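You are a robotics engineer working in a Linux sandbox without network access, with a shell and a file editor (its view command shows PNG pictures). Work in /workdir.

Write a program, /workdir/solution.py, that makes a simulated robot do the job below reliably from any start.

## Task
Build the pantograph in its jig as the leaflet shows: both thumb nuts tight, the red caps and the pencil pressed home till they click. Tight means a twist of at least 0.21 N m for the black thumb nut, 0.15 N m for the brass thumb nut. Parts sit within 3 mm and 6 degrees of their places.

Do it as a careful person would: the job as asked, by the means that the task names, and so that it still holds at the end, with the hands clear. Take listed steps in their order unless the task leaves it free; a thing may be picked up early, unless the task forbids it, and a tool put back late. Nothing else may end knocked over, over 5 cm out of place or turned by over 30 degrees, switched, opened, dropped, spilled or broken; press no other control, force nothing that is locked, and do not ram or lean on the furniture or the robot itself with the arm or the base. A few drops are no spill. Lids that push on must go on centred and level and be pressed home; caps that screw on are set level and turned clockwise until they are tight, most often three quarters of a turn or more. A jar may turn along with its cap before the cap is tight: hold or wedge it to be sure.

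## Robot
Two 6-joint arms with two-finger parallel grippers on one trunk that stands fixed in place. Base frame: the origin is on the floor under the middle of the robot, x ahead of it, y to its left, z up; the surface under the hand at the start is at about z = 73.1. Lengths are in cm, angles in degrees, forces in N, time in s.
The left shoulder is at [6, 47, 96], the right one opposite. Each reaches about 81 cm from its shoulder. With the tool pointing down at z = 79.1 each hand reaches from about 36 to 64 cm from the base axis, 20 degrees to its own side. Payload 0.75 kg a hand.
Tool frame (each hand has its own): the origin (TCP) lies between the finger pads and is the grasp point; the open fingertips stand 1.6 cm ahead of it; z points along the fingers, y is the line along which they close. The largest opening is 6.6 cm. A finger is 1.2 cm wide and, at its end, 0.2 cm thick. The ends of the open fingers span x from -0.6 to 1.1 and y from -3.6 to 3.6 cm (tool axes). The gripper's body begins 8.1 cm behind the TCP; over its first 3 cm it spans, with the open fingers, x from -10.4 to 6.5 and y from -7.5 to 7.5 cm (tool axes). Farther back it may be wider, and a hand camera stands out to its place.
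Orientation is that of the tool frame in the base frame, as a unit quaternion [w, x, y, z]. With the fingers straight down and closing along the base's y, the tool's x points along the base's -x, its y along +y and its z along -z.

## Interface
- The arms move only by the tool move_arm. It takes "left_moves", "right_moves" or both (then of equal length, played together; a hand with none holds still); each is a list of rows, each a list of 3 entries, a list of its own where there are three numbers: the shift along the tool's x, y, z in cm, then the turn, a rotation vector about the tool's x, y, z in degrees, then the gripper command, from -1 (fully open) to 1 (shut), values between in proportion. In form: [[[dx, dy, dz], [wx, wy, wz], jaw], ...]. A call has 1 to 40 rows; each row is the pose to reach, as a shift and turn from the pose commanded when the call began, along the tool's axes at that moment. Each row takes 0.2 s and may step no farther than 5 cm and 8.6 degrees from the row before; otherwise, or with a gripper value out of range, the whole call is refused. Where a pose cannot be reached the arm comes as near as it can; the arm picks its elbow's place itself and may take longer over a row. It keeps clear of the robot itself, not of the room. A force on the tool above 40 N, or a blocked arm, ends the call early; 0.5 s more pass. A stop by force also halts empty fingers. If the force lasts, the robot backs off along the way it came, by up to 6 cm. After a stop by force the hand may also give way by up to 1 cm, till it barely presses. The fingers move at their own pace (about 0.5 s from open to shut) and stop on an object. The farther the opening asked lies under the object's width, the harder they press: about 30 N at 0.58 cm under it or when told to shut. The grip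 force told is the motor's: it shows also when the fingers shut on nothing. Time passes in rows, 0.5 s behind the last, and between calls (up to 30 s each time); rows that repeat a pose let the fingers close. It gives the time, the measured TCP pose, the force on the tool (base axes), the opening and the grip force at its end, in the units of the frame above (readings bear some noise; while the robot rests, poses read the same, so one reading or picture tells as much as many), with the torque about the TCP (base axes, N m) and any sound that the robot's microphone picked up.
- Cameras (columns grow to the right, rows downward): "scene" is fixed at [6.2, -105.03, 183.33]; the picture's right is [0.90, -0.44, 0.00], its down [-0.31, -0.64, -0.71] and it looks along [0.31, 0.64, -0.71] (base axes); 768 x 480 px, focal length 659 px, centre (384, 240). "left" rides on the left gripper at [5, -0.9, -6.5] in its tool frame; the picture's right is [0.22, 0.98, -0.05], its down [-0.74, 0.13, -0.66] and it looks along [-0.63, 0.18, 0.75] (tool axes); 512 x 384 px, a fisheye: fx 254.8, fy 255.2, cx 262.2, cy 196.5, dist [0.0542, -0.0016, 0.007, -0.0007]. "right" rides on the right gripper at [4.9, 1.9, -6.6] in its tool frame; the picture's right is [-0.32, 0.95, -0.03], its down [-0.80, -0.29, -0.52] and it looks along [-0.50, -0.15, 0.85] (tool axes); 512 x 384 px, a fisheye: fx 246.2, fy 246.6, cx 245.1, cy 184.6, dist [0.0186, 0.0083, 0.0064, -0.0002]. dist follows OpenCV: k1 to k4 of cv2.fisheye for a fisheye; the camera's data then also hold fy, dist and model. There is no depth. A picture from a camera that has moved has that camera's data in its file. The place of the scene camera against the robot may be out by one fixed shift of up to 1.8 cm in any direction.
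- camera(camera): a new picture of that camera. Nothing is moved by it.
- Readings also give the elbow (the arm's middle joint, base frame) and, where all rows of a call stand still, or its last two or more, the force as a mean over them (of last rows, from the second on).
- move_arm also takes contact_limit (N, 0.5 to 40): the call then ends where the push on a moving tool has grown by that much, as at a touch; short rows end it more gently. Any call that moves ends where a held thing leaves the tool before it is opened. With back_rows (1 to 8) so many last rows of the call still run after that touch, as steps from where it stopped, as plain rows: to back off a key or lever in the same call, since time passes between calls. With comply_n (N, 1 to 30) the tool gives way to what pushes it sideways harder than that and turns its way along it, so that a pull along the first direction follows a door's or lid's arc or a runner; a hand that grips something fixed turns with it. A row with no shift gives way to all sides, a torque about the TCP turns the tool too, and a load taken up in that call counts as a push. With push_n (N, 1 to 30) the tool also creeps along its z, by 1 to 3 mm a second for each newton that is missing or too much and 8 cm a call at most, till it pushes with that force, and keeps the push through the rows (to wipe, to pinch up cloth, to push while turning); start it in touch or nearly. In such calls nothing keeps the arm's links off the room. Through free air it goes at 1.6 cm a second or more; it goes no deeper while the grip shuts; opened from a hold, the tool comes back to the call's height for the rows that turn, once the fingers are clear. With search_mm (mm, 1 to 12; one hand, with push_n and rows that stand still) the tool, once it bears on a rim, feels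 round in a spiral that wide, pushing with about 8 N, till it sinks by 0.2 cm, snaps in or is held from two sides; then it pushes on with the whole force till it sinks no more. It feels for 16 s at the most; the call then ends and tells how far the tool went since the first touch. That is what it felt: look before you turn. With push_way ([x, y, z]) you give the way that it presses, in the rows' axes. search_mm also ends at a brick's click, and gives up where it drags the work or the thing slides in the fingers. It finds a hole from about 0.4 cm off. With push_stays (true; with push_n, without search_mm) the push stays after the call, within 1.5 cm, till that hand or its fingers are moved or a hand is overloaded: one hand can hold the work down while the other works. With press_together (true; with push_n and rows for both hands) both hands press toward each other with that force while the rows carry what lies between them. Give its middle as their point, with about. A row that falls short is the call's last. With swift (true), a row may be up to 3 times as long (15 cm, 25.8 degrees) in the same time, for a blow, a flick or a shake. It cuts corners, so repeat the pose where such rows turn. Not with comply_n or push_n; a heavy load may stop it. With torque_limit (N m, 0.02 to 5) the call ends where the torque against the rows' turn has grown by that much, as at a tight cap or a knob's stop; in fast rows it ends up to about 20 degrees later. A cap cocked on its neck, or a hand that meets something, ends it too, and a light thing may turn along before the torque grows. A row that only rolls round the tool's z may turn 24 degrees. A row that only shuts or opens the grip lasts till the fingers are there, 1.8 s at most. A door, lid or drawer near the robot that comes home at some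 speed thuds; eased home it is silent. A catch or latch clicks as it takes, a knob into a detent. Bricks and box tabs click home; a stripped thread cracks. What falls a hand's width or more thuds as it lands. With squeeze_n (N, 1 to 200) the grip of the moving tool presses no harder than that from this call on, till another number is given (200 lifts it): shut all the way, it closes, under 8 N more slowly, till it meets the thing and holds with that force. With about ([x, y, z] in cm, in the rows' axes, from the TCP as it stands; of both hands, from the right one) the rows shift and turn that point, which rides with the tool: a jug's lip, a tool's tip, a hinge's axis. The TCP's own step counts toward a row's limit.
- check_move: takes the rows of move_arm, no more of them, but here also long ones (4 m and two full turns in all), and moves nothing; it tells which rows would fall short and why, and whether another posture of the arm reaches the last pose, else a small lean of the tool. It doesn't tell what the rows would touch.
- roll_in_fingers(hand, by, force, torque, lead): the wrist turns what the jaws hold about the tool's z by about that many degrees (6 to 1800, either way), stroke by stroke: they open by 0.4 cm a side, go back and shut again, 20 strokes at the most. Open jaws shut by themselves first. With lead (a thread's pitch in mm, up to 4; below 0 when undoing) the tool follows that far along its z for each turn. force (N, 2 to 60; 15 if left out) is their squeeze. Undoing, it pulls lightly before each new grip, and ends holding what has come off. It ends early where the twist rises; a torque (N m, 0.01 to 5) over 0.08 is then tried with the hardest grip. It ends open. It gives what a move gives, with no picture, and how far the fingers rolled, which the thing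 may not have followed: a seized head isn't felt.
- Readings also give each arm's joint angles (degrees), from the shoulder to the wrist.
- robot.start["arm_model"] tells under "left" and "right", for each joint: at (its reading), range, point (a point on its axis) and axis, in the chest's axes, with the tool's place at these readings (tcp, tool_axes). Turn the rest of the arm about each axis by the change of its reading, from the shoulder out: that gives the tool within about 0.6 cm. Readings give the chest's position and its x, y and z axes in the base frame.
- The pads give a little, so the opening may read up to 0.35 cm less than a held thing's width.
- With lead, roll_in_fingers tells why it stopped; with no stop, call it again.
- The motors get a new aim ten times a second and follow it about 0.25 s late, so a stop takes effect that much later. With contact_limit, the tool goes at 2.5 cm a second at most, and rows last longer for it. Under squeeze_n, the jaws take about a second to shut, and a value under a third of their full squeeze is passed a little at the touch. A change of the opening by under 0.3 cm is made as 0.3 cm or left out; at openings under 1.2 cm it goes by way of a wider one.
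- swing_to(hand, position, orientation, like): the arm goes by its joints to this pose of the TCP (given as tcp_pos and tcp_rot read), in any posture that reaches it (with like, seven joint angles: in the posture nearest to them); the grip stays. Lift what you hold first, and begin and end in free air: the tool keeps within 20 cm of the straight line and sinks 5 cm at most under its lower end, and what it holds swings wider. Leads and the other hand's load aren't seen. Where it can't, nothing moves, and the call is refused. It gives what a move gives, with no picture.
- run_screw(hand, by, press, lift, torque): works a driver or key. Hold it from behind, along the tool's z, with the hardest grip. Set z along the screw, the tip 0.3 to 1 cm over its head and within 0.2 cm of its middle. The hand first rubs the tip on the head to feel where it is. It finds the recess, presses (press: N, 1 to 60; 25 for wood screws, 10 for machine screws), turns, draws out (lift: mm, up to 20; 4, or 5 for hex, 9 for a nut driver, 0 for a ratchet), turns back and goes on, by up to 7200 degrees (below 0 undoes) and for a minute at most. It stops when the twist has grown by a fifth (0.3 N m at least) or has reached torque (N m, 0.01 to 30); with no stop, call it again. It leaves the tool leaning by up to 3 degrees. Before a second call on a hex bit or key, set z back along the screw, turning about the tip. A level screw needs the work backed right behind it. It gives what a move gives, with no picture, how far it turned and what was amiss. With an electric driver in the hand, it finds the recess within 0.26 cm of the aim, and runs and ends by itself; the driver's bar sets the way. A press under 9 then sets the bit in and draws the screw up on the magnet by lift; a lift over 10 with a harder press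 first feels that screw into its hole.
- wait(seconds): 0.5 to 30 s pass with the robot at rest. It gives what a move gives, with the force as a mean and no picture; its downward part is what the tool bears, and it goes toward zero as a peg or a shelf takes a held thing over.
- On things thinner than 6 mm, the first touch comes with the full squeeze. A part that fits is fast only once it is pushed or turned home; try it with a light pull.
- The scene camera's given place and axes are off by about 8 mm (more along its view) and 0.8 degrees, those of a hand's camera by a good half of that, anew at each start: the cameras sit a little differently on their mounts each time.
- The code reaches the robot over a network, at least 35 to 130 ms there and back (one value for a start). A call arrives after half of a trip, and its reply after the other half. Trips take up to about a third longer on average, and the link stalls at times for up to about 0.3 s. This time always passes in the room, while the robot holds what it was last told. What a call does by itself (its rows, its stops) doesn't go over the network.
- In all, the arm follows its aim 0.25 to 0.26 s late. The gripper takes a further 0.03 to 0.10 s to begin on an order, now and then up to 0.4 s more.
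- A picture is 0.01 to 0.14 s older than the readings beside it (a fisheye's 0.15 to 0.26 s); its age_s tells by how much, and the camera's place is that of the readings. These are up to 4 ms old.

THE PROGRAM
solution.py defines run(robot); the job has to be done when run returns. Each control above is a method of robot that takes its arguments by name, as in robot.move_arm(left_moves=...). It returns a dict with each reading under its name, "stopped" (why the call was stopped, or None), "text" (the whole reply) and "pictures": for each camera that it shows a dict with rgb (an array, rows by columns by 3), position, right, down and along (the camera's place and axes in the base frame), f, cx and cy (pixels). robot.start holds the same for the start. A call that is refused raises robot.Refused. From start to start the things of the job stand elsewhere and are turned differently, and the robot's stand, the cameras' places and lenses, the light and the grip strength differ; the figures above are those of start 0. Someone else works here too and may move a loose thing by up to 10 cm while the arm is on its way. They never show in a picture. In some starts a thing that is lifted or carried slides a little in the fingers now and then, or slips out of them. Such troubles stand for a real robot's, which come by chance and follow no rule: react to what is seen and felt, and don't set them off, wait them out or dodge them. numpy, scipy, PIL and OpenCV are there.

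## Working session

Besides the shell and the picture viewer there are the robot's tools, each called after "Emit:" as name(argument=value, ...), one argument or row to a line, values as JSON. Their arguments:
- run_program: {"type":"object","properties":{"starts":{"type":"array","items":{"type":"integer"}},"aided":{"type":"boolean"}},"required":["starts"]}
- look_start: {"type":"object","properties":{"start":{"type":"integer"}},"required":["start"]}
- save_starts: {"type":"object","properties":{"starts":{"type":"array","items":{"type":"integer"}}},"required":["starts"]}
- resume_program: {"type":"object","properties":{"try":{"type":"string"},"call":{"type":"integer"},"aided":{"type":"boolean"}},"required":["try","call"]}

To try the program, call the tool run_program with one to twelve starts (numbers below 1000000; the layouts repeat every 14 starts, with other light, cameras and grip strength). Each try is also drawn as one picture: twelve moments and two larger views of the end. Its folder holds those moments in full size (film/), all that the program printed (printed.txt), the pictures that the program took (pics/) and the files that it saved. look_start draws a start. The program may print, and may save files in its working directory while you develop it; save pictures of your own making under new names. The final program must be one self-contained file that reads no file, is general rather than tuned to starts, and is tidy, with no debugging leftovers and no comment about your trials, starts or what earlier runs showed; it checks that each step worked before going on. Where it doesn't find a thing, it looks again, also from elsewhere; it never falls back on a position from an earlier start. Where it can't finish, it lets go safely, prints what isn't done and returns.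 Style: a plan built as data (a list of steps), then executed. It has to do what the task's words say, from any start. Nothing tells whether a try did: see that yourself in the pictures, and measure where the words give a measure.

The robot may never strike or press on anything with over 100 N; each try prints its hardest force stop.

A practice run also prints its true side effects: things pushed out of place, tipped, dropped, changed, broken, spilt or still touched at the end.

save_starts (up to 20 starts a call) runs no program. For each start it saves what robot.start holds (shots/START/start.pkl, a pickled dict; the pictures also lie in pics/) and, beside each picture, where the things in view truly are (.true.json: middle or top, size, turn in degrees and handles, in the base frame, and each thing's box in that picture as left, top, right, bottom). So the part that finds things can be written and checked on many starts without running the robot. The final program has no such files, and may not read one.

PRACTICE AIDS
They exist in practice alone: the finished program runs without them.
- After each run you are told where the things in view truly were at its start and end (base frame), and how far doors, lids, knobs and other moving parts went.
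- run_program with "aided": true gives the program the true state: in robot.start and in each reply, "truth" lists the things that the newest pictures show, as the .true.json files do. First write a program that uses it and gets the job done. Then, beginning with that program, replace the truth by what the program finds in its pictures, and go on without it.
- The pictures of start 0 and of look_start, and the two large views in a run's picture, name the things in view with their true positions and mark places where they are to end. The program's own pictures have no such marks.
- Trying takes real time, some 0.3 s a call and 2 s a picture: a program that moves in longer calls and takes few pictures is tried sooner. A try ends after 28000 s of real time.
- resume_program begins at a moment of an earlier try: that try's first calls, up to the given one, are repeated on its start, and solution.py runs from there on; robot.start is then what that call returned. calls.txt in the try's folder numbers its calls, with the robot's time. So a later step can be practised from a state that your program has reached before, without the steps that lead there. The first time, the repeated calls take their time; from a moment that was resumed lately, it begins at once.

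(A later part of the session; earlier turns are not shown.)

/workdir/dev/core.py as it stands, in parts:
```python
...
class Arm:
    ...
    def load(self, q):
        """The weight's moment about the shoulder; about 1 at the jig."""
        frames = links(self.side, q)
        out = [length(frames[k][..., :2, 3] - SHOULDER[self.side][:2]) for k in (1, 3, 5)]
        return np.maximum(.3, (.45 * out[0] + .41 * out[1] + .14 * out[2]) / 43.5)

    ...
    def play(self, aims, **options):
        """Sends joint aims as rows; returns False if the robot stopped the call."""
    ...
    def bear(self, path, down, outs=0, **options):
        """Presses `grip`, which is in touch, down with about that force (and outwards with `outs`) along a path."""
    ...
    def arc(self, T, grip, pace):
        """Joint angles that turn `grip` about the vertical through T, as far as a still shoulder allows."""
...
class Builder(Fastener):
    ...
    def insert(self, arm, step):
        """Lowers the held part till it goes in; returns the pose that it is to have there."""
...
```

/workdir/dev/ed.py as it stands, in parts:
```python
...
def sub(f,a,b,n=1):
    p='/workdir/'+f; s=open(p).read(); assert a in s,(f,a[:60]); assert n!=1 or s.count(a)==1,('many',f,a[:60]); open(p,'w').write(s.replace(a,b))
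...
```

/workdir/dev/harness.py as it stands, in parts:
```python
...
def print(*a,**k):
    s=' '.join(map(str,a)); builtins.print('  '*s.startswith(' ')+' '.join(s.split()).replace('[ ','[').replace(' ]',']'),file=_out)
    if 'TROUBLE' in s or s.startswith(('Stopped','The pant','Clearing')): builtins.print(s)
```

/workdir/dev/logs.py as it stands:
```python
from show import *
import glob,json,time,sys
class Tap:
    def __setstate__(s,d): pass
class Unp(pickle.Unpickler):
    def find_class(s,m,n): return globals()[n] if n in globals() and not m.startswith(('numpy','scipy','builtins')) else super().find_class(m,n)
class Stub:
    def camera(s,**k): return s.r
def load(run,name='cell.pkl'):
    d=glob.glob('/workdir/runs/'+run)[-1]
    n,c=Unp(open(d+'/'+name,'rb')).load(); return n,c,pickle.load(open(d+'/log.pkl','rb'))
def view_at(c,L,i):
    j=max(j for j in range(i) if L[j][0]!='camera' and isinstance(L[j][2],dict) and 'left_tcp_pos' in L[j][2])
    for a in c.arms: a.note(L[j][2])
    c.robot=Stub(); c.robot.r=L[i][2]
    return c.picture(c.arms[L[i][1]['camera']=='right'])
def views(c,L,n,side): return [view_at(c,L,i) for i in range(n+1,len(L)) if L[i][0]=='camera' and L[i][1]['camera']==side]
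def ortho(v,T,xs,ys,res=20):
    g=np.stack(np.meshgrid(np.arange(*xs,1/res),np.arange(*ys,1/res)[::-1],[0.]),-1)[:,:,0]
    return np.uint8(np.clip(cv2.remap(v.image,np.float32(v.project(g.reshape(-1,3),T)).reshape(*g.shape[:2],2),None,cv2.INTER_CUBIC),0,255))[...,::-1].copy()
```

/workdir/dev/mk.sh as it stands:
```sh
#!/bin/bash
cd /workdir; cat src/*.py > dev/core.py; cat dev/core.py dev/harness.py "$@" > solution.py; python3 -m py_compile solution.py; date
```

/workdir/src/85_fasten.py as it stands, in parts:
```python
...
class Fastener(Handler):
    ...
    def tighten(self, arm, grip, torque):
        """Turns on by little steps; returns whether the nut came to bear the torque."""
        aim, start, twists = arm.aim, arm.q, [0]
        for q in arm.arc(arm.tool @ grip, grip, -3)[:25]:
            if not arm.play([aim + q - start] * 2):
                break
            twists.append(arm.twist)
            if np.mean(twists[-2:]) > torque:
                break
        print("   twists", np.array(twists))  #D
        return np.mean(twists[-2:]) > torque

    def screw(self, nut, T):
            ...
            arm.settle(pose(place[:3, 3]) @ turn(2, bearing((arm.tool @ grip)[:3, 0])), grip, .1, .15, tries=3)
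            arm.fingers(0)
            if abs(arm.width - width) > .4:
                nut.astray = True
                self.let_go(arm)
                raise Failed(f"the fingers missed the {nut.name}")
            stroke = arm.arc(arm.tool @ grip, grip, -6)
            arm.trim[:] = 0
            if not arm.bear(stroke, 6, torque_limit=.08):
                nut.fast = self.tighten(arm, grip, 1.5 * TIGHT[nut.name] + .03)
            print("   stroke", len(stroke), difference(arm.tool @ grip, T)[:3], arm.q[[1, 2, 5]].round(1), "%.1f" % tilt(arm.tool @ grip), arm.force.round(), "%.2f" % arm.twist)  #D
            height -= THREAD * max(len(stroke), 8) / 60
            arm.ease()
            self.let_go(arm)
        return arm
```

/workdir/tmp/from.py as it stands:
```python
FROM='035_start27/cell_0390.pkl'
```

```bash
cd /workdir && cat src/60_cell.py; cat dev/harness.py dev/x9.py dev/x15.py dev/from.sh dev/sum.py dev/tr.sh dev/ed.py
```

```text
# --------------------------------------------------- moving about, and finding

KIT = {"right": ["red cap"] * 3 + ["pencil stand", "pencil", "brass thumb nut", "tracer stand", "tracer pin",
                                   "black thumb nut", "anchor block"] + ["pivot pin"] * 3,
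       "left": ["pencil bar", "anchor bar", "short bar", "short bar"]}
AMPLE = 3.                               # clearances are not told apart beyond this
DETOURS = [(0, 0), (2.5, 0), (5, 0), (2.5, 7), (8, 0), (6, 7), (2.5, 15), (12, 0), (9, 15), (17, 0),
           (5, 25), (13, 25), (24, 10)]      # how far a way rises, and how far it is drawn in


def resting(across, yaw, height=.04, tip=.01):
    """The slack of a thing that lies on a level top."""
    return np.diag([across, across, height, tip, tip, yaw])


class Cell(Rig):
    """All that is known about the things on the table, and how to get round among them."""

    def __init__(self, robot):
        super().__init__(robot)
        self.parts, self.stands, self.walls, self.trays = [], [], [], {}
        self.random = np.random.default_rng(0)

    def things(self, *skip):
        """What stands on the table at a known place."""
        every = [self.jig, *self.trays.values(), *self.stands, *self.parts]
        return [thing for thing in every if thing.T is not None and thing not in skip]

    def around(self, thing):
        """What might hide a part of the thing."""
        return [other for other in self.things(thing) if other not in self.trays.values()
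                and length(other.middle - thing.middle) < other.solid.radius + thing.solid.radius + 5]

    def ground(self, spots):
        """The points of the table, the trays, the jig's plate or the linkage at the given x and y."""
        spots = np.c_[spots[:, :2], np.full(len(spots), self.table + .1)]
        level = np.full(len(spots), self.table)
        slabs = [(slab, 0) for slab in (self.jig, *self.trays.values())]
        slabs += [(bar, BAR * self.scale) for bar in self.parts if bar.built and bar.name.endswith("bar")]
        for slab, top in slabs:
            planes = slab.solid.planes[0]
            under = apply(inv(slab.T), spots) * (1, 1, 0) + (top - .1) * Z
            on = (under @ planes[:, :3].T + planes[:, 3]).max(1) < 0
            level[on] = np.maximum(level[on], slab.T[2, 3] + top)
        return np.c_[spots[:, :2], level]

    # ---- keeping clear

    def gaps(self, bodies, things, floor=0.):
        """For each pose of the (solid, poses) bodies, their distance from the table and the things."""
        gaps = np.full(len(bodies[0][1]), AMPLE)
        clouds = [apply(thing.T, thing.solid.cloud) for thing in things]
        for solid, poses in bodies:
            corners = apply(poses, solid.corners)
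            low, high = corners.min(1) - AMPLE, corners.max(1) + AMPLE
            gaps = np.minimum(gaps, corners[..., 2].min(1) - self.table - floor)
            for thing, cloud in zip(things, clouds):
                near = np.flatnonzero((gaps > 0) & ((low < cloud.max(0)) & (high > cloud.min(0))).all(1))
                for i in np.array_split(near, len(near) // 200 + 1) if len(near) else ():
                    first = thing.solid.distance(apply(inv(thing.T), corners[i])).min(1)
                    close = cloud[((cloud > low[i].min(0)) & (cloud < high[i].max(0))).all(1)]
                    second = solid.distance(apply(inv(poses[i]), close)).min(1, initial=AMPLE)
                    gaps[i] = np.minimum(gaps[i], np.minimum(first, second))
        return gaps

    def clearance(self, arm, q, things, floor=0.):
        """How far the arm and its load keep from the things at each row of joint angles."""
        bodies = arm.bodies(q, max(arm.width, arm.opening))
        if arm.held:
            bodies.append((arm.held.solid, arm.tool_at(q) @ arm.grip))
        return self.gaps(bodies, things, floor)

    def obstacles(self, arm):
        return self.things(arm.held) + self.walls + self.limbs(self.other(arm))

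    def way_to(self, arm, q):
        """Joint angles that go up, across as low and far out as is clear, and down to q; with their clearance."""
        ends, ways = np.array([arm.q, q]), []
        heights = arm.tool_at(ends)[:, 2, 3]
        for rise, back in DETOURS:
            up, down = (arm.shift(end, Z * max(heights.min() + rise - z, least))
                        for end, z, least in zip(ends, heights, (0, 1.5)))
            for leg in up, down:
                out = (arm.tool_at(leg[-1])[:3, 3] - SHOULDER[arm.side]) * (1, 1, 0)
                leg += arm.shift(leg[-1], -unit(out) * np.clip(length(out) - 38, 0, back))[1:]
            path = np.array([*up, *between(up[-1], down[-1]), *down[-2::-1]])
            spots = arm.tool_at(path)[:, :2, 3]
            aloft = (length(spots - spots[0]) > .6) & (length(spots - spots[-1]) > .6)
            across = np.zeros(len(path), bool)
            across[len(up) - 1:len(path) - len(down) + 1] = aloft.any() or np.abs(q - arm.q).max() > 12
            gap = min(self.clearance(arm, path[aloft | across], self.things(arm.held)).min(initial=AMPLE),
                      self.clearance(arm, path[across], self.walls).min(initial=AMPLE),
                      self.clearance(arm, path[1:], self.limbs(self.other(arm)), -np.inf).min())
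            ways.append((gap, path[1:]))
            if gap > 2:
                break
        return max(ways, key=lambda way: way[0])

    def travel(self, arm, q, rest=1, first=False):
        """Goes to q by a clear way; if this arm comes `first`, the other makes room for it."""
        if arm.adrift:
            arm.follow(arm.shift(arm.q, 4 * Z)[1:])
            arm.swing(arm.aim)
        gap, path = self.way_to(arm, q)
        if gap < 2 and first and not self.other(arm).held:
            self.park(self.other(arm))
            gap, path = self.way_to(arm, q)
        if gap < .8:
            raise Failed(f"the {arm.side} arm finds no clear way")
        arm.trim[:] = 0
        if not arm.follow(path, rest):
            raise Failed(f"the {arm.side} arm was stopped on its way")

    def parked(self, arm):
        return np.abs(arm.q - PARKED)[:3].max() < 6

    def park(self, arm):
        if not self.parked(arm):
            self.travel(arm, PARKED, rest=0)

    # ---- looking

    def viewpoint(self, arm, points, distance, views=(), floor=0., skip=()):
        """A clear posture that shows the points, from elsewhere than the given views and not too flatly."""
        target = points.mean(0)
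        q = self.facing(arm, target, *self.random.uniform(
            (distance, -80, -25, -100), (distance + 12, 80, 70, 100), (1500, 4)).T)
        q = q[arm.reaches(q) & (q[:, 4] > 8) & (q[:, 2] > 28) & (np.abs(q[:, 5]) < 120)]
        tools = arm.tool_at(q)
        eyes = (tools @ arm.mount)[:, :3, 3]
        worth = distance / length(eyes - target) - np.abs(q - arm.q).max(1) / 600
        worth -= np.maximum(0, np.ptp(points[:, :2], axis=0).max()**.5 / 8 - unit(eyes - target)[:, 2]) * 2
        if views:
            taken = unit(np.array([view.T[:3, 3] for view in views]) - target)
            worth += length(np.cross(unit(eyes - target)[:, None], taken)).min(1)
        lowest = np.minimum(apply(tools, PALM.corners)[..., 2].min(1), tools[:, 2, 3] - 2)
        order = [i for i in np.argsort(-worth) if lowest[i] > self.table + floor]
        blockers = [thing for thing in self.things(*skip) + self.limbs(self.other(arm))
                    if length(thing.middle - target) < thing.solid.radius + 12]
        sway = [Thing("limb", limb.solid, raised(limb.T, by)) for limb in self.limbs(self.other(arm)) for by in (-3, 4)]
        best, most = None, -np.inf
        for first in range(0, len(order), 40):
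            batch = np.array(order[first:first + 40])
            if worth[batch[0]] < most + .25:
                break
            for i in batch[self.clearance(arm, q[batch], self.obstacles(arm) + sway) > 2.6]:
                fingers = [Thing("limb", *body) for body in arm.bodies(q[i], arm.opening)[:2]]
                hidden = np.any([thing.hides(eyes[i], points) for thing in blockers + fingers], 0).mean()
                if worth[i] - 1.5 * hidden > most and self.way_to(arm, q[i])[0] > 1.5:
                    best, most = q[i], worth[i] - 1.5 * hidden
        if best is None:
            raise Failed(f"the {arm.side} hand finds no place to look from")
        return best

    def look(self, arm, points, distance, count, views=(), **how):
        """The given views and so many new ones."""
        views = list(views)
        for _ in range(count):
            self.travel(arm, self.viewpoint(arm, points, distance, views, **how), rest=2)
            views.append(self.picture(arm))
        return views

    def confirm(self, views, thing, least=.55):
        """Fits the thing within its slack; if the views don't bear that out, leaves it as it was."""
        before, others, solid = thing.T, self.around(thing), thing.solid
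        for last in (False, False, True):
            for view in views:
                view.T = view.reckoned
            fit(views, [thing], others, [grope(views, thing, others)])
            if last or not thing.name.endswith("bar") or thing.match < .25:
                break
            # A bar's long edges fit anywhere along it, so its holes and ends are sought by themselves.
            slid = thing.T @ pose(np.outer(np.r_[0:8:.1, -8:0:.1], X))
            scores = edge_score(views, solid, slid, 0, within=.85 * self.scale) + colour_score(views, solid, slid)
            if scores.max() < scores[0] + .08:
                break
            thing.T = slid[scores.argmax()]
        if thing.match > least and thing.seen > 12:
            return True
        thing.T = before
        return False

    def find_tray(self, views, side):
        """Outlines the blue tray that the views show, with the rails that run across it."""
        grid = np.stack(np.meshgrid(np.arange(20, 100, .25), np.arange(-80, 80, .25)), -1)
        spots = np.c_[grid.reshape(-1, 2), np.full(grid.size // 2, self.table + BOARD * self.scale)]
        blue, count = 0, 1e-6
        for view in views:
            at, shown = view.index(view.project(spots))
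            blue, count = blue + shown * (likeness(view.tint[at], COLOURS["board"]) > .4), count + shown
        blue = (blue / count > .5) & (self.jig.solid.distance(apply(inv(self.jig.T), spots)) > .5)
        blue &= (spots[:, 1] > self.jig.T[1, 3]) == (side == "left")
        mask = cv2.morphologyEx(np.uint8(blue).reshape(grid.shape[:2]), cv2.MORPH_OPEN, np.ones((4, 4)))
        _, labels = cv2.connectedComponents(cv2.dilate(mask, np.ones((15, 15))))
        sizes = np.bincount(labels[mask > 0], minlength=1)
        if sizes.max() < 500:
            return None
        inside = grid[(labels == sizes.argmax()) & (mask > 0)]
        middle, (long, wide), angle = cv2.minAreaRect(np.float32(inside))
        if long < wide:
            long, wide, angle = wide, long, angle + 90
        T = pose((*middle, spots[0, 2])) @ turn(2, angle)
        pieces = [("board", box(long / 2, wide / 2, (-BOARD * self.scale, 0)))]
        filled, stops = np.histogram((inside - middle) @ T[:2, 0], np.arange(1.5 - long / 2, long / 2 - 1.5, .3))
        if side == "left":
            ends = stops[np.flatnonzero(np.diff(np.r_[0, filled < .3 * np.median(filled), 0]))]
            pieces += [("tube", box(span, wide / 2, (0, (RAIL - BOARD) * self.scale)))
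                       for span in ends.reshape(-1, 2)]
        self.trays[side] = Thing("tray", Solid(pieces), T)
        return self.trays[side]

    def candidates(self, views, solid, stances, centre, reach, count):
        """The poses round the centre at which the views show most of the solid's colours and edges."""
        step = .3 if solid.radius < 6 else .6
        offsets = np.stack(np.meshgrid(*[np.arange(-reach, reach, step)] * 2), -1).reshape(-1, 2)
        spots = self.ground(centre[:2] + offsets[length(offsets) < reach])
        tints, found = np.unique(solid.inner_tints, axis=0)[:, None], []
        for view in views:
            view.dull(self.ground(view.on_level(self.table + .3))[:, 2] == self.table, "table")
        for stance in stances:
            cores, shows = spots + apply(stance, solid.balance)[2] * Z, 0
            for view in views:
                at, shown = view.index(view.project(cores))
                shows = shows + likeness(view.tint[at], tints).max(0) * view.odd[at] * shown
            for part in set(self.things()) & set(self.parts):
                shows *= part.solid.distance(apply(inv(part.T), cores)) > .15
            likely = np.argsort(-shows)[:min(2000, 60 + (shows > .3 * shows.max()).sum())]
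            for heading in solid.headings(stance, min(20, 45 / solid.radius)):
                poses = pose(spots[likely]) @ heading
                found.append((colour_score(views, solid, poses), poses))
        enough = .6 * max(scores.max() for scores, _ in found)
        for scores, poses in found:
            tiles = np.where(scores > enough, np.floor(poses[:, :2, 3] / 6) @ (1, 100), np.nan)
            for tile in np.unique(tiles[scores > enough]):
                scores[tiles == tile] += 2.5 * edge_score(views, solid, poses[tiles == tile], 1)
        scores, poses = map(np.concatenate, zip(*found))
        marks, chosen = apply(poses, np.array([solid.middle, solid.middle + Z])), []
        for _ in range(count):
            k = scores.argmax()
            chosen.append(poses[k])
            scores[length(marks - marks[k]).max(1) < max(.8, solid.radius / 6)] = 0
        return chosen

    def search(self, views, thing, centre, reach, misses, upright=False):
        """Seeks a thing round the centre, the less choosy the more often it was missed; returns whether it is found."""
        solid, thing.T, thing.sought = thing.solid, None, centre
        stances = [pose(POINTED.get(thing.name, 0) * self.scale * Z)] + solid.stances[1:] * (not upright)
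        if thing.name.endswith("bar"):
            stances = [pose((RAIL - BOARD) * self.scale * Z)] + stances[:1] * (not upright)
        best, most = None, .6 if thing in self.stands or thing.name in POINTED else .72 - .045 * misses
        for T in self.candidates(views, solid, stances, centre, reach, 3 + 2 * len(stances)):
            for spin in (0, 180) if thing.name == "pencil bar" else (0,):
                trial = Thing(thing.name, solid, T @ turn(2, spin))
                trial.slack = resting(.25, .5 / solid.radius, .08, .04 if thing.name == "pencil" else .01)
                if thing.name.endswith("bar") and self.confirm(views, trial, .25):
                    trial.slack /= 2
                if self.confirm(views, trial, .35) and not self.clashes(trial):
                    worth = trial.match + .3 * colour_score(views, solid, trial.T)
                    if thing.name == "pencil bar":
                        worth += self.detail(views, trial, lambda p: p[:, 2] > 1)[2].mean() - .55
                    if worth > most:
                        best, most = trial, worth
            if most > 1.05:
                break
        if best:
            thing.T, thing.match = best.T, best.match
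            if thing.name == "anchor bar" and self.bore(views, thing, 1) > self.bore(views, thing, -1):
                thing.T = thing.T @ turn(2, 180)
        thing.astray = not best
        return bool(best)

    def clashes(self, thing):
        """Whether the thing would take up the room of a known part."""
        inside = apply(thing.T, thing.solid.inner)
        return any((part.solid.distance(apply(inv(part.T), inside)) < 0).mean() > .25
                   for part in self.parts if part.T is not None)

    def bore(self, views, bar, end):
        """The radius that the views show for the hole at one end of a long bar."""
        middle = (end * PITCH * self.scale, 0)
        points, offsets, weights = self.detail(views, bar, lambda p: length(p[:, :2] - middle) < .6)
        return np.average(np.append(length(points[:, :2] - middle) - offsets, .4 * self.scale),
                          weights=np.append(weights, .1))

    def detail(self, views, thing, chosen):
        """The chosen edge points of the thing, with how far outside them the views' edges lie, and how surely."""
        found = [(np.zeros((1, 3)), [0], [0])]
        for view in views:
            edges = view.edges(thing.solid, thing.T, spacing=1)
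            edges = Edges(*(column[chosen(edges.points)] for column in edges))
            if len(edges.points):
                offset, weight = view.offsets(view.project(edges.points, thing.T), edges, 1.3)
                pixel = length(apply(thing.T, edges.points) - view.T[:3, 3]) / view.focal[0]
                found.append((edges.points, offset * pixel, weight))
        return [np.concatenate(column) for column in zip(*found)]

    def fence(self):
        """Walls off the robot's platform, and the leaflet's room behind the jig up to the trays."""
        apex = apply(self.jig.T, np.append(STATIONS["apex"], -PLATE) * self.scale)
        wings = []
        for side, sign in (("left", 1), ("right", -1)):
            width = 22
            if side in self.trays:
                tray = apply(self.trays[side].T, self.trays[side].solid.cloud) - apex
                width = (sign * tray[tray[:, 0] > 6, 1]).min(initial=38) - 1
            wings.append(np.array([(x, y, z) for y in (0, sign * width) for z in (0, 29)
                                   for x in (3.4 - abs(y) / 9 + z / 4, 26)]))
        self.walls = [Thing("platform", PLATFORM, np.eye(4)),
                      Thing("leaflet", Solid([("white", wing) for wing in wings]), pose(apex))]

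    def survey(self):
        """Finds the two trays and everything on them."""
        solids = make_parts(self.scale)
        self.fence()
        for arm in self.arms:
            sought = [Thing(name, solids[name], None) for name in KIT[arm.side]]
            for thing in sought:
                (self.stands if thing.name.endswith("stand") else self.parts).append(thing)
            for k, (x, y) in enumerate(((54, 38), (42, 46), (62, 32))):
                centre = np.array([x, y * np.sign(SHOULDER[arm.side][1]), self.table])
                self.travel(arm, self.facing(arm, centre, 40, 0, 15, 0), rest=2)
                views = [self.picture(arm)]
                for corner in (0, 0), (.5, .4), (-.5, .4), (-.5, -.4), (.5, -.4), None:
                    tray = self.find_tray(views, arm.side)
                    if tray:
                        self.fence()
                        centre = tray.T[:3, 3]
                    if tray and corner:
                        spot = apply(tray.T, np.append(tray.solid.high[:2] * corner, 2))
                        views = self.look(arm, spot[None], 24, 1, views, floor=13)
                if arm.side in self.trays and all([self.search(views, thing, centre, 19 + 4 * k, k, k == 0)
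                                                   for thing in sought if thing.T is None]):
                    break
            self.park(arm)


# ---- development harness (not part of the final program)
import pickle, time, sys, traceback, os
np.set_printoptions(precision=2,suppress=True,linewidth=200)
class Tap:
    """Logs every call and reply."""
    def __init__(s,robot): s._r=robot; s.Refused=robot.Refused; s.start=robot.start; s.log=[('start',{},dict(robot.start))]; s.truth={}
    def __getstate__(s): return {}
    def __setstate__(s,d): pass
    def __getattr__(s,name):
        if name.startswith('_'): raise AttributeError(name)
        def call(**k):
            try: r=getattr(s._r,name)(**k)
            except s.Refused as e: s.log.append((name,k,str(e))); print('   REFUSED',name,e); raise
            s.log.append((name,k,dict(r)))
            if r.get('truth') is not None: s.truth=r['truth']
            if name!='camera':
                extra=[l for l in r['text'].split('\n') if not l.startswith(('left_','right_','clock','chest','stops so far','stopped in')) and 'joints allow' not in l]
                if extra or r['stopped']: print('   [%d] %s:'%(len(s.log)-1,name),r['stopped'],extra)
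            return r
        return call
job=run
def run(robot):
    import types; sys.modules.setdefault(__name__,types.ModuleType(__name__)).__dict__.update(globals())
    tap=Tap(robot); t=time.process_time()
    try: main(tap)
    except Exception as e: builtins.print('CRASH',repr(e),[(f.name,f.lineno) for f in traceback.extract_tb(e.__traceback__)][2:])
    finally:
        print('cpu',round(time.process_time()-t),'calls',len(tap.log)-1)
        if getattr(robot,'replay',False) is not True: pickle.dump(tap.log,open('log.pkl','wb')); pickle.dump(SNAPS,open('snaps.pkl','wb'))
def checkpoint(c,name=None):
    n=len(c.robot.log)-1+getattr(c,'call0',0)
    pickle.dump((n,c),open(name or 'cell_%04d.pkl'%n,'wb')); return n
class Unp(pickle.Unpickler):
    def find_class(s,m,n): return globals()[n] if n in globals() and not m.startswith(('numpy','scipy','builtins')) else super().find_class(m,n)
def restore(robot,path):
    n,c=Unp(open('/workdir/runs/'+path,'rb')).load(); c.call0=n; c.robot=robot
    for a in c.arms: a.robot=robot
    for p in c.parts: p.__dict__.setdefault('fast',False)
    return c
SNAPS=[]
def snap(c,views,thing,tag=''):
    """Keeps small crops of the views with their camera data."""
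    n=len(c.robot.log)-1+getattr(c,'call0',0)
    SNAPS.append(dict(n=n,tag=tag,name=thing.name,T=thing.T,match=thing.match,scale=c.scale,jig=c.jig.T,views=[(np.uint8(np.clip(v.image+.5,0,255)),v.free,v.T,v.focal,v.centre,v.bend,v.white) for v in views]))
_confirm=Cell.confirm
def confirm(c,views,thing,*a,**k):
    ok=_confirm(c,views,thing,*a,**k)
    if thing in c.parts: snap(c,views,thing,sys._getframe(1).f_code.co_name+('' if ok else ' NO'))
    return ok
Cell.confirm=confirm
_balance=View.balance
def balance(v,white): v.white=white; _balance(v,white)
View.balance=balance
import builtins
_out=open('trace.txt','w',buffering=1)
def print(*a,**k):
    s=' '.join(map(str,a)); builtins.print('  '*s.startswith(' ')+' '.join(s.split()).replace('[ ','[').replace(' ]',']'),file=_out)
    if 'TROUBLE' in s or s.startswith(('Stopped','The pant','Clearing')): builtins.print(s)
main=job
def main(robot):
    c=restore(robot,FROM)
    for st in PLAN[sum(p.built for p in c.parts):]:
        print(checkpoint(c),st.part,st.stations)
        c.carry_out(st)
    print(checkpoint(c))
    for a in c.arms: c.park(a)
#!/bin/bash
# from.sh 027_start13 417 [script]
cd /workdir; printf "FROM='%s/cell_%04d.pkl'\n" $1 $2 > tmp/from.py; dev/mk.sh ${3:-dev/x15.py} tmp/from.py
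import sys,glob,re
for d in sorted(glob.glob('/workdir/runs/%s*'%sys.argv[1]),key=lambda d:int(d.split('start')[1])):
    t=open(d+'/trace.txt').read(); out=[]
    for k,b in enumerate(re.split(r'\n(?=\d+ )',t)):
        m=re.match(r'(\d+) (\w+) ?(\w*)',b)
        if not m: continue
        F=re.findall(r'  F(\d+) ',b); s='%s:%s%s'%(m[1],m[2][:2],m[3][:1])
        for w,l,n in (('picked','g',1),('  grip','L',1),('settled','p',1),('TROUBLE','T!',0),('seated False','S!',0),('in_hand failed','H!',0),('passed its limit','F!',0),('  stroke','s',0),('thud','thud',0),('pop','pop',0),('left the tool','slip',0)):
            if b.count(w)>n: s+=' %s%d'%(l,b.count(w))
        out.append(s+(' F'+F[-1] if F else ''))
    print(d[14:],'(%d)'%(int(d.split('start')[1])%14),'|'.join(out))
#!/bin/bash
# tr.sh run firstcall [maxlines]
awk -v n=$2 '/^[0-9]+ /{on=($1==n)} on' /workdir/runs/$1*/trace.txt | sed 's/^ *//; s/\b0\././g; s/-\. /0 /g; s/\. / /g; s/\.\]/]/g' | cut -c1-140 | head -${3:-60}
"""Tiny editing helpers."""
import re
def sub(f,a,b,n=1):
    p='/workdir/'+f; s=open(p).read(); assert a in s,(f,a[:60]); assert n!=1 or s.count(a)==1,('many',f,a[:60]); open(p,'w').write(s.replace(a,b))
def put(f,text):
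    """Replace the def/class of the same name and indentation."""
    text=text.strip('\n'); m=re.match(r'( *)(def|class) (\w+)',text); p='/workdir/'+f; s=open(p).read()
    a=re.search(r'^%s%s %s\b'%m.groups(),s,re.M); assert a,(f,m.group(3))
    b=re.search(r'\n+(?= {0,%d}[^ \n])|\n*\Z'%len(m.group(1)),s[a.start():])
    open(p,'w').write(s[:a.start()]+text+s[a.start()+b.start():])
```

```bash
cd /workdir && dev/from.sh 037_start39 431 && cat src/20_solids.py | sed -n 95,261p
```

```text
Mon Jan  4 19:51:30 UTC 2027
        hidden, rays = np.zeros(len(points), bool), points - eye
        squares = (rays * rays).sum(1)
        for planes, (middle, radius) in zip(self.planes, self.balls):
            nearest = eye + rays * np.clip(rays @ (middle - eye) / squares, 0, 1)[:, None]
            i = np.flatnonzero(~hidden & (length(nearest - middle) < radius + 2 * abs(grow)))
            slope = planes[:, :3] @ rays[i].T + 1e-12
            t = (grow - planes[:, :3] @ eye - planes[:, 3])[:, None] / slope
            enter = np.where(slope < 0, t, 0).max(0, initial=0)
            hidden[i] = enter < np.where(slope > 0, t, 1).min(0, initial=1)
        return hidden

    def distance(self, points, far=3.):
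        """How far the points are outside the solid, up to `far`; never too much."""
        flat = points.reshape(-1, 3)
        gaps, squares = np.full(len(flat), far), np.einsum("ij,ij->i", flat, flat)
        for planes, (middle, radius) in zip(self.planes, self.balls):
            i = np.flatnonzero(squares - 2 * flat @ middle < (radius + far)**2 - middle @ middle)
            gaps[i] = np.minimum(gaps[i], (planes[:, :3] @ flat[i].T + planes[:, 3:]).max(0))
        return gaps.reshape(points.shape[:-1])


# One finger in the tool's frame, with y counted outwards from its pad.
FINGER = Solid([("black", np.vstack([box((-.13, .8), (0, .2), (1.5, 1.58)),
                                     box((-1.3, 2), (.5, 2.2), (-4.1, -4)),
                                     box((-2.2, 2.05), (.7, 2.6), (-8.1, -6))])),
                ("black", np.vstack([box((1, 2), (.53, 2.5), (-6, -4)),
                                     box((1, 2.7), (.58, 2.55), (-5.5, -4.5))]))])
PALM = Solid([("black", box(2.3, 7.5, (-10.3, -7.3))),
              ("black", box((-4, 2), 2.2, (-20, -8.3))),
              ("black", box((2, 6.5), 2.9, (-9.6, -7))),
              ("black", np.array([(x, y, z) for y in (-2.2, 2.2) for x, z in (
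                  (-10.4, -9.6), (-11.5, -11.8), (-7.8, -14), (-4, -13), (-4, -11.5))]))])
LOWER_ARM = Solid([("black", box(3, 4, (-30, 2)))])
PLATFORM = Solid([("black", box((10, 19.5), 65, (70, 84)))])


# The jig's frame has its origin on the plate under the tracer and x towards the apex.
# Sizes are those of a kit whose long bars measure 30 cm; each kit's scale is measured.
PITCH = 14.03
STATIONS = {"tracer": (0, 0), "anchor": (0, 18.036), "left": (10.748, 9.018),
            "apex": (21.496, 0), "right": (10.748, -9.018), "pencil": (0, -18.036)}
PLATE, BOARD, RAIL, BAR, DECK = .84, .64, 1.45, .615, 1.42


def make_jig(scale):
    outline = [(-3.61, -21.08), (2.11, -21.08), (24.51, -3.12), (24.51, 3.12), (3.1, 22.17),
               (-3.61, 22.17)]
    frame = np.append(STATIONS["anchor"], 0)
    rest = apply(pose((2.79, -15.68, 0)) @ turn(2, 40), box(.715, 1.335, (0, 2.09)))
    pivots = [STATIONS[name] for name in ("left", "apex", "right")]
    fittings = [box(1.39, 1.39, (0, 1.195)), box(2.335, 2.95, (0, .62)) + frame, rest]
    fittings += [lathe((1.395, 0), (1.395, .845), at=at) for at in pivots]
    rims = [oblong(.78, .78, 1.195), oblong(1.73, 2.36, .62) + frame]
    rims += [ring(.752, .845, at) for at in pivots]
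    plate = np.array([(x, y, z) for x, y in outline for z in (-PLATE, 0)])
    return Solid([("plate", plate)] + [("wood", piece) for piece in fittings],
                 [("wood", rim) for rim in rims], scale)


# A place to hold a part: the point between the pads, the width there, the bearings of the tool's x
# in the part's frame, and how far the fingertips may reach past the point, with the cost of each depth.
Hold = namedtuple("Hold", "point width bearings depths")
PITCHES = np.r_[-180:-30:15, -30:70:5, 70:110:10, 120:180:15]
FINGERTIP = np.array([.3, 0, 1.58])
ROUND = 24


class Part(Solid):
    """A solid that is handled: its symmetry about z, the ways it can lie, and its grasps."""

    def __init__(self, pieces, holes, symmetry, holds, scale):
        super().__init__(pieces, holes, scale)
        self.symmetry, self.spins = symmetry, turn(2, np.arange(symmetry) * 360 / symmetry)
        self.stances = self.find_stances()
        self.rank[self.lengthy] *= 3     # a bar's ends and holes tell more than its long sides
        if holds:
            self.find_grasps(holds, scale)

    def find_grasps(self, holds, scale):
        """Tool poses in the part's frame at which the shut fingers touch it only where they should."""
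        point, width, angle, depth, pitch, cost = map(np.array, zip(*(
            (hold.point, hold.width * scale, angle, depth, pitch, cost) for hold in holds
            for angle in hold.bearings for depth, cost in hold.depths.items() for pitch in PITCHES)))
        grasps = (pose(point * scale) @ turn(2, angle) @ turn(1, 180 - pitch)
                  @ pose(np.outer(depth * scale, Z) - FINGERTIP))
        finger = grasps @ pose(np.outer(width / 2 + .15, Y))
        fits = FINGER.distance(apply(inv(finger), self.cloud)).min(1) > .1
        fits &= self.distance(apply(finger, FINGER.corners)).min(1) > .1
        self.grasps, self.widths, self.costs = grasps[fits], width[fits], cost[fits]

    def find_stances(self):
        """Its poses at rest on the level z = 0, the upright one first."""
        downs, stances = [-Z], [np.eye(4)]
        planes = np.unique(ConvexHull(self.corners).equations.round(4), axis=0)
        for down, level in zip(planes[:, :3], planes[:, 3]):
            height = -(down @ self.balance + level)
            face = self.corners[self.corners @ down + level > -.005]
            stands = (planes @ np.append(self.balance + height * down, 1)).max() < .002
            known = (apply(self.spins, down) @ np.array(downs).T).max() > .98
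            if stands and not known and length(np.ptp(face, axis=0)) > .6 * height:
                T = turn(1, np.degrees(np.arccos(-down[2]))) @ turn(2, -bearing(down))
                stances.append(pose(-apply(T, self.middle) * (1, 1, 0) - level * Z) @ T)
                downs.append(down)
        return stances

    def headings(self, stance, step):
        """The stance, turned about the vertical in all ways that differ."""
        period = 360 / self.symmetry if abs(stance[2, 2]) > .999 else 360
        return turn(2, np.arange(0, 1 if period < 20 else period, step)) @ stance


def bar(colour, half, holes, offsets):
    ends = [lathe((.985, 0), (.985, BAR), at=(x, 0), sides=18) for x in (-half, half)]
    rims = [(colour, ring(radius, BAR, (x, 0))) for x, radius in holes]
    holds = [Hold((x, 0, BAR / 2), 1.97, (0, 180), {depth: cost + x * x / 6})
             for x in offsets for depth, cost in ((.55, 0), (.12, 1.5), (-.12, 3))]
    return [(colour, np.vstack(ends))], rims, 2 if half < PITCH else 1, holds


def nut(colour, radius, hub, bore):
    return ([(colour, lathe((radius, .48), (radius, 1.56))), (colour, lathe((hub, 0), (hub, .48)))],
            [(colour, ring(bore, 1.56)), (colour, ring(bore, 0)[::-1])],
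            ROUND, [axial(1.02, 2 * radius, {.55: 0, .25: 1.5})])


def axial(z, width, depths, bearings=(0,)):
    return Hold((0, 0, z), width, bearings, depths)


# The parts that stand upright only in their stands, and how high they sit in them.
POINTED = {"pencil": .48, "tracer pin": .05}


def make_parts(scale):
    """The parts, each with its origin under its middle as it stands upright."""
    inner = [(x, .355) for x in (-PITCH / 3, 0, PITCH / 3)]
    plank, rims, _, holds = bar("pale wood", PITCH, inner + [(-PITCH, .355)], range(-6, 10, 3))
    shapes = {
        "anchor block": ([("grey", box(2.275, 1.66, (0, 1.4))),
                          ("steel", lathe((.355, 1.4), (.355, 2.92), (.25, 3.04)))], [], 2,
                         [axial(2.5, .71, {.65: 1, .3: 2}, range(0, 180, 30)),
                          axial(1.3, 3.32, {.45: 0}), axial(1.3, 4.55, {.45: .5}, (90,))]),
        "tracer pin": ([("brass", box(.69, .69, (.66, 1.4))), ("black", lathe((.05, 0), (.26, .66))),
                        ("brass", lathe((.22, 1.4), (.22, 2.6))),
                        ("brass", lathe((.295, 2.6), (.295, 3.43), (.23, 3.51)))], [], 4,
                       [axial(2.7, .58, {.9: 0, .4: 1.5}, range(0, 90, 15))]),
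        "pivot pin": ([("white", lathe((.72, 0), (.72, 1.36))),
                       ("white", lathe((.3, 1.36), (.3, 3.48), (.15, 3.675)))], [], ROUND,
                      [axial(2.6, .6, {.9: 0, .4: 1.5}), axial(3.2, .6, {.4: 2.5, .2: 5})]),
        "anchor bar": bar("pale wood", PITCH, inner + [(-PITCH, .45), (PITCH, .355)], range(-6, 7, 3)),
        "short bar": bar("red wood", PITCH / 2, [(-PITCH / 2, .365), (PITCH / 2, .365)], (-3, 0, 3)),
        "pencil bar": (plank + [("brass", lathe((.78, BAR), (.78, 2.07), at=(PITCH, 0)))],
                       rims + [("brass", ring(.415, 2.07, (PITCH, 0)))], 1, holds),
        "red cap": ([("red", lathe((.82, 0), (.82, 1.28), (.66, 1.46)))], [("red", ring(.33, 0)[::-1])],
                    ROUND, [axial(.95, 1.64, {.6: 0}), axial(.7, 1.64, {.4: 1}),
                            axial(1.15, 1.64, {.2: 3, 0: 7, -.2: 12})]),
        "brass thumb nut": nut("brass", 1.27, .6, .315),
        "black thumb nut": nut("black", 1.62, .75, .415),
        "pencil": ([("green", lathe((.365, 1.), (.365, 8.77))), ("green", lathe((.66, 4.1), (.66, 5.55))),
                    ("pale wood", lathe((.04, 0), (.36, 1.)))], [], ROUND,
                   [axial(6.7, .73, {.9: 0}), axial(4.9, 1.32, {.35: 2})]),
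        "pencil stand": ([("tube", lathe((.76, 0), (.76, 4.6)))], [], ROUND, []),
        "tracer stand": ([("wood", box(1.395, 1.395, (0, 1.17)))], [], 4, []),
    }
    return {name: Part(*shape, scale) for name, shape in shapes.items()}
```

Emit:
resume_program(
  try="037_start39",
  call=431,
)

```text
start 39: the program ran to its end; ended at 1641 s after 356 calls; force stops 0; side effects: none; picture: runs/038_start39/film.png
truly, at the start (base frame, cm): anchor block middle [52.0, -32.8, 74.5], turned -82.0 degrees; tracer pin middle [49.0, -42.7, 74.8], turned 95.0 degrees; pivot pin middle [37.2, -33.4, 74.8], turned 135.0 degrees; pivot pin middle [39.7, -38.0, 74.8], turned -46.0 degrees; pivot pin middle [39.6, -43.3, 74.8], turned 36.0 degrees; anchor bar middle [71.9, 31.9, 74.3], turned 178.0 degrees; pencil bar middle [70.8, 28.1, 75.0], turned 178.0 degrees; short bar middle [65.7, 23.2, 74.3], turned -8.0 degrees; short bar middle [64.5, 18.9, 74.3], turned -15.0 degrees; black thumb nut middle [54.9, -38.8, 73.8], turned -80.0 degrees; brass thumb nut middle [48.3, -38.5, 73.8], turned 26.0 degrees; pivot cap middle [41.4, -33.6, 73.8], turned -92.0 degrees; pivot cap middle [43.3, -39.3, 73.8], turned 64.0 degrees; pivot cap middle [43.1, -44.1, 73.8], turned -60.0 degrees; green pencil middle [55.3, -42.1, 77.7], turned -175.0 degrees; parts board middle [46.5, -37.0, 75.0], turned -85.0 degrees
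truly, at the end (base frame, cm): anchor block middle [47.6, 11.6, 74.8], turned 84.0 degrees; tracer pin middle [46.0, -5.2, 75.1], turned 172.0 degrees; anchor bar middle [56.8, 2.3, 75.1], turned -46.0 degrees; pencil bar middle [55.2, -14.6, 76.3], turned -146.0 degrees; short bar middle [51.4, -1.4, 75.6], turned -146.0 degrees; short bar middle [50.6, -9.8, 75.1], turned -46.0 degrees; black thumb nut middle [47.6, 11.6, 76.1], turned 22.0 degrees; brass thumb nut middle [46.0, -5.2, 76.7], turned 63.0 degrees; pivot cap middle [66.0, -7.1, 76.6], turned 5.0 degrees; pivot cap middle [56.8, 2.3, 76.6], turned 14.0 degrees; pivot cap middle [55.2, -14.5, 76.6], turned -50.0 degrees; green pencil middle [44.3, -22.0, 77.6], turned -160.0 degrees; parts board middle [46.6, -36.9, 75.0], turned -85.0 degrees
```

```bash
cd /workdir && python3 dev/sum.py 038; sed 's/^ *//; s/\b0\././g' runs/038_start39/trace.txt | cut -c1-130
```

```text
038_start39 (11) 431:brt s8|580:blt s8|735:pe g2 F10
431 brass thumb nut ['tracer']
picked right w 2.30/2.38 m .81 lean 4 [.08 .03 .47] [.04 .01 .44]
grip [-.06 -. .08 .27 -.97 .22] m .71 [46.9 55.1 52.1 -.1 68.8 -.1] 0
settled [-.16 -.03 .59] [-.2 .4 -.2] [-7. 1. -2.]
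pecked [-.07 -.04 -.1] [-.1 -.5 -.] [11. 1. -.]
pecked [-. -.03 -.2] [. -.7 -.1] [7. -1. 1.]
seated True .82 135 [.04 .05 -.02 .3 -.66 .41]
[26] move_arm: stopped in row 7 (right hand): the torque grew by the amount asked; the commanded pose is now the measured one []
twists [. .01 .04 .04 .05 .06 .07 .02 .08 .06 .03 .05 .02 .07 .06 .03 .06 .02 .05 .02 -.01 .05 .09 .02 .05 .02]
stroke 55 [-.05 -.03 .99] [59. 44.8 -56.7] .1 [-9. -10. -1.] .02
stroke 55 [-.02 -.03 .38] [58.6 46.9 164.9] .3 [-5. -5. 8.] .06
[69] move_arm: stopped in row 39 (right hand): the torque grew by the amount asked; the commanded pose is now the measured one []
twists [. .04 -. .01 .03 .04 .01 .02 .01 .04 .02 .02 .05 .06 .03 .05 .08 .07 .03 .03 .03 .08 .04 .02 .02 .04]
stroke 55 [.03 .04 .74] [58.6 46.1 136.1] .4 [-7. -5. 1.] .04
stroke 55 [-.02 -.07 .06] [59.9 44.8 164.6] .6 [5. 5. 8.] .04
stroke 55 [.01 -.01 .15] [60. 44.5 164.5] .5 [2. 1. 4.] .01
stroke 55 [.11 .13 .34] [60.1 43.8 164.4] .4 [-7. -7. 4.] .04
stroke 55 [.01 .01 -.13] [60.4 44.3 164.6] .6 [1. 2. 3.] .03
[139] move_arm: stopped in row 20 (right hand): the torque grew by the amount asked; the commanded pose is now the measured one []
twists [. .23 .27 .33]
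stroke 55 [-.01 -.05 -.25] [60.3 44.6 -42.5] .2 [11. 11. 4.] .33
seated True .80 163 [.01 -. .08 -.08 -.22 -.01]
580 black thumb nut ['anchor']
picked right w 3.00/3.03 m .77 lean 44 [-.03 -.4 .54] [-.03 -.36 .59]
grip [-.04 .02 .06 -.09 -.14 -.11] m .72 [55.4 63.9 45.2 -1.2 27.7 .6] 0
settled [-.05 -.05 .75] [-.1 2.2 .2] [8. -. 1.]
pecked [-.1 .03 -.11] [-. .8 -.] [12. -1. -.]
pecked [.05 .03 -.18] [.5 -.7 -.3] [9. . 4.]
seated True .71 140 [.02 .02 .02 -.4 -.18 .07]
stroke 54 [-.32 .18 .24] [50. 66.1 160.] 1.0 [2. . 4.] .08
[187] move_arm: stopped in row 35 (left hand): the torque grew by the amount asked; the commanded pose is now the measured one []
twists [. -.01 .04 .05 .03 .07 .02 .07 .09 .08 .06 .03 .04 .06 .06 .07 .06 .07 .05 .06 .02 .03 .06 .1 .06 .06]
stroke 54 [.06 .06 .68] [49.8 65.6 109.9] .2 [-. . .] .06
[221] move_arm: stopped in row 13 (left hand): the torque grew by the amount asked; the commanded pose is now the measured one []
twists [. .02 . . .03 .07 .05 .07 .03 .07 .01 .1 .02 .04 .1 .04 .1 .01 .08 .03 .03 .05 . .03 .05 -.]
stroke 55 [-.02 .05 .5] [49.8 66.1 -21.5] .3 [8. -6. 3.] -.00
stroke 55 [-.11 .07 .18] [49.7 66.8 164.9] .1 [1. . 9.] .06
stroke 55 [-.06 .04 .24] [49.6 67. 164.4] .2 [1. -1. 4.] .05
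stroke 55 [-.07 .04 .14] [49.4 67.7 163.9] .7 [4. -2. 6.] .06
stroke 55 [-.01 .04 .04] [49.3 68.1 164.1] 1.1 [5. -5. 3.] -.00
[287] move_arm: stopped in row 25 (left hand): the torque grew by the amount asked; the commanded pose is now the measured one []
twists [. .15 .28 .3 .36 .29 .16 .18 .25 .36 .42]
stroke 55 [-.12 .15 .13] [48.9 68.6 -1.2] 1.5 [-6. 6. -.] .42
seated True .81 166 [.06 .04 .06 -.15 -.31 1.61]
735 pencil ['pencil']
picked right w .59/.68 m .66 lean 0 [.03 -.01 5.49] [-. . 5.43]
grip [-.14 .07 -.04 -.48 -1.31 .07] m .57 [33.6 32.6 81.3 .5 71.4 -.5] 0
settled [-.08 -.08 .33] [.1 2.1 .1] [5. -2. 2.]
pecked [-.01 .06 .16] [.1 1.7 .] [5. -1. 2.]
pecked [-.03 -.03 -.36] [-.1 1.2 .] [4. -. 1.]
lower [.03 .06 .93] [.1 .6 .1] [5. . 2.]
lower [-.05 .02 .45] [. .1 .2] [5. . 6.]
lower [.05 -.06 .15] [-.1 -.4 .2] [4. -. 3.]
seated True .59 150 [-.02 -.03 .04 .07 -.24 -.03]
picked right w .59/.68 m .67 lean 0 [.03 .03 5.52] [-. . 5.43]
touch left [-41.4 58.2 52.7 -.1 38.8 .4] [.1 -.07 .12]
F5 .0 [-.08 -.04 -.09] [4. -. 9.]
[346] move_arm: None ['heard: snap']
F10 1.1 [-.03 -.04 -.19] [4. -1. 10.]
seated True .64 78 [-.03 .03 .14 -.03 -.11 -.14]
785
cpu 8 calls 356
```

```bash
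cd /workdir && python3 - <<'E'
import sys; sys.path.insert(0,'dev')
from ed import *
sub('src/85_fasten.py','''        aim, start, twists = arm.aim, arm.q, [0]
        for q in arm.arc(arm.tool @ grip, grip, -3)[:25]:
            if not arm.play([aim + q - start] * 2):
''','''        twists = [0]
        for q in arm.arc(arm.tool @ grip, grip, -3)[:25]:
            if not arm.bear([q] * 2, 6):
''')
sub('src/85_fasten.py','torque_limit=.08','torque_limit=.1')
E
dev/mk.sh dev/x9.py; dev/tr.sh 037_start35 606 12; dev/tr.sh 037_start38 596 8
```

```text
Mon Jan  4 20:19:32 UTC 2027
606 pencil ['pencil']
TROUBLE ['pencil'] the fingers missed the pencil
picked right w .63/.72 m .73 lean 35 [.53 -.01 5.96] [.51  5.91]
grip [-.19 .1 .1 -.14 -.92 .53] m .62 [28.3 17.1 109.1 .6 30.7 -.4] 0
settled [-.01 .06 .32] [.1 8.5 -.1] [-3  -]
pecked [-.11 .12 -.12] [.3 7.6 -] [5 1 2]
pecked [-.11 -.01 -.54] [.1 6.3 -.4] [4 -1 2]
down [.34 .04 -1.53] [.3 -.8 -.2] [6  7]
seated True .67 169 [-.08 .02 0 -.06 .07 .08]
picked right w .63/.72 m .76 lean 0 [-.01  5.73] [0 0 5.75]
touch left [-42.6 56.6 52.8 -.2 41.3 .7] [.1 -.03 .17]
F5 .0 [-.16 .02 -.04] [8 0 11]
596 pencil ['pencil']
TROUBLE ['pencil'] the fingers missed the pencil
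picked right w .68/.75 m .77 lean 40 [.59 .07 6.13] [.59 .06 6.16]
grip [-.26 -.06 .22 .21 -2.51 -.43] m .62 [12.6 35.3 84.8 42.1 71.9 -106.5] 0
settled [.01 -.07 .25] [.8 4.1 ] [5 -2 ]
pecked [-.06 -.1 -.12] [.7 3.7 ] [5 -2 ]
pecked [-.18 .09 -.55] [.8 3.1 .3] [4 -2 1]
down [-.06 .21 -1.67] [.8 1.1 -.4] [5 -2 7]
```

```bash
cd /workdir && python3 - <<'E'
import pickle,numpy as np
np.set_printoptions(precision=2,suppress=True,linewidth=200)
for r,a in (('037_start35',606),('037_start38',596)):
    log=pickle.load(open(f'runs/{r}/log.pkl','rb'))
    for i in range(a,a+14):
        n,k,rep=log[i]
        if isinstance(rep,dict) and 'right_tcp_pos' in rep: print(i,n,len(k.get('right_moves',[])),rep['right_tcp_pos'],rep['right_grip_width'],rep['right_grasp_force'],rep['right_force'],rep['right_joint angles'])
        else: print(i,n)
E
grep -h "green pencil" runs/037_start35/*.txt | head -3; ls runs/037_start35 | head -40; cat dev/sn.py
```

```text
606 camera
607 move_arm 29 [68.73, -45.65, 82.36] 2.0 0.0 [4.2, -0.4, 3.9] [1.1, 49.9, 0.0, 59.5, 0.7, 48.1, 1.1]
608 camera
609 move_arm 3 [68.99, -45.7, 81.22] 2.0 0.1 [7.6, -0.2, 1.7] [1.1, 49.8, 0.0, 62.9, 0.5, 41.9, 1.0]
610 move_arm 1 [69.05, -45.64, 80.88] 2.0 0.1 [6.7, -0.4, 2.4] [1.1, 49.7, 0.0, 63.9, 0.8, 40.1, 0.9]
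611 move_arm 1 [68.96, -45.79, 80.56] 2.0 0.0 [8.3, 0.0, 1.4] [1.1, 49.7, 0.0, 64.7, 0.1, 39.1, 1.5]
612 move_arm 1 [68.99, -45.77, 80.58] 2.0 0.1 [-10.7, -1.3, -0.1] [1.1, 49.8, 0.0, 64.6, 0.2, 39.2, 1.6]
613 move_arm 1 [68.98, -45.64, 80.64] 2.0 0.0 [-10.3, 0.5, -1.0] [1.1, 49.8, 0.0, 64.4, 0.8, 39.3, 0.8]
614 move_arm 2 [68.98, -45.67, 80.64] 1.18 31.8 [-2.7, 0.3, 0.1] [1.1, 49.8, 0.0, 64.5, 0.6, 39.3, 0.8]
615 move_arm 2 [69.07, -45.61, 80.75] 2.0 0.2 [-11.2, -0.3, -0.4] [1.1, 49.8, 0.0, 64.2, 0.9, 39.5, 0.7]
616 move_arm 0 [69.08, -45.61, 80.76] 2.0 0.0 [-11.1, -0.6, -0.8] [1.1, 49.8, 0.0, 64.2, 0.9, 39.5, 0.7]
617 move_arm 19 [61.82, -45.81, 86.23] 2.0 0.1 [-0.1, -0.4, 3.0] [1.1, 41.0, 0.0, 65.9, 0.5, 64.5, 12.6]
618 camera
619 move_arm 20 [64.27, -59.99, 86.39] 2.0 0.1 [0.4, -0.3, 2.7] [-23.0, 59.8, 0.0, 35.6, 32.8, 85.7, -112.2]
596 camera
597 move_arm 36 [75.32, -40.44, 82.33] 2.07 0.0 [4.3, -1.0, 4.0] [5.6, 64.2, 0.0, 34.0, -0.9, 50.6, 3.7]
598 camera
599 move_arm 3 [75.6, -40.4, 81.52] 2.07 0.1 [10.3, 2.7, 1.4] [5.6, 64.1, 0.0, 36.5, -0.8, 46.7, 3.6]
600 move_arm 2 [75.63, -40.39, 81.49] 2.07 0.0 [-8.4, -0.9, 2.1] [5.6, 64.1, 0.0, 36.5, -0.8, 46.5, 3.6]
601 move_arm 2 [75.75, -40.43, 81.44] 2.07 0.1 [7.6, 0.6, 2.1] [5.6, 64.0, 0.0, 36.9, -1.1, 45.6, 4.0]
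602 move_arm 1 [75.67, -40.46, 81.3] 2.07 0.0 [-3.8, -0.9, 1.9] [5.6, 64.1, 0.0, 37.1, -1.1, 45.5, 4.0]
603 move_arm 1 [75.62, -40.45, 80.94] 2.07 0.1 [0.5, 1.0, 0.8] [5.6, 64.0, 0.0, 37.8, -1.1, 45.0, 4.0]
604 move_arm 2 [75.64, -40.45, 80.9] 1.23 25.8 [10.0, 1.4, 1.7] [5.6, 64.0, 0.0, 38.0, -1.1, 44.7, 3.9]
605 move_arm 2 [75.63, -40.46, 80.84] 2.04 0.1 [10.1, 1.6, 0.5] [5.6, 64.0, 0.0, 38.2, -1.1, 44.4, 3.8]
606 move_arm 0 [75.63, -40.46, 80.84] 2.04 0.0 [9.3, 1.4, 0.6] [5.6, 64.0, 0.0, 38.2, -1.1, 44.4, 3.8]
607 move_arm 21 [66.6, -40.25, 85.85] 2.04 0.1 [2.3, 0.2, 2.7] [7.5, 41.9, 0.0, 68.4, -5.0, 45.1, 17.5]
608 camera
609 move_arm 19 [69.59, -49.13, 86.04] 2.04 0.1 [-18.4, 2.7, 0.1] [-8.9, 57.8, 0.0, 38.2, 24.2, 70.7, -95.0]
calls.txt
cell_0075.pkl
cell_0099.pkl
cell_0121.pkl
cell_0142.pkl
cell_0162.pkl
cell_0182.pkl
cell_0206.pkl
cell_0233.pkl
cell_0266.pkl
cell_0299.pkl
cell_0334.pkl
cell_0396.pkl
cell_0423.pkl
cell_0517.pkl
cell_0606.pkl
cell_0675.pkl
film
film.png
log.pkl
pics
printed.txt
snaps.pkl
solution.py
trace.txt
"""sn.py run [name] : list snaps; sn.py run i j k .. : draw them"""
from logs import *
def mkview(t):
    im,free,T,f,cn,b,w=t; v=View(dict(f=f[0],fy=f[1],cx=cn[0],cy=cn[1],dist=b[:-1][::-1],rgb=im),T); v.image=np.float32(im); v.free=free; v.balance(w); return v
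def snaps(run): return pickle.load(open(glob.glob('/workdir/runs/'+run+'*')[0]+'/snaps.pkl','rb'))
if __name__=='__main__':
    S=snaps(sys.argv[1]); a=sys.argv[2:]
    if not a or not a[0].isdigit():
        print(' | '.join('%d n%d %s %s %.2f'%(i,s['n'],s['tag'],'' if a else s['name'],s['match']) for i,s in enumerate(S) if not a or a[0]==s['name']))
    else:
        import os
        k=int(os.environ.get('K',3)); W=int(os.environ.get('W',400)); ims=[]
        for i in map(int,a):
            s=S[i]; so=make_parts(s['scale'])[s['name']]
            for t in s['views'][-int(os.environ.get('N',2)):]:
                v=mkview(t); im=canvas(v,float(os.environ.get('G',.8)),k)
                if not os.environ.get('RAW'): draw(im,v,so,s['T'],k=k)
                ims.append(crop(im,v.project(np.array(eval(os.environ['AT']),float) if 'AT' in os.environ else so.middle,s['T'])*k,W))
        montage(ims,int(os.environ.get('C',4)),'/workdir/tmp/m.png')
```

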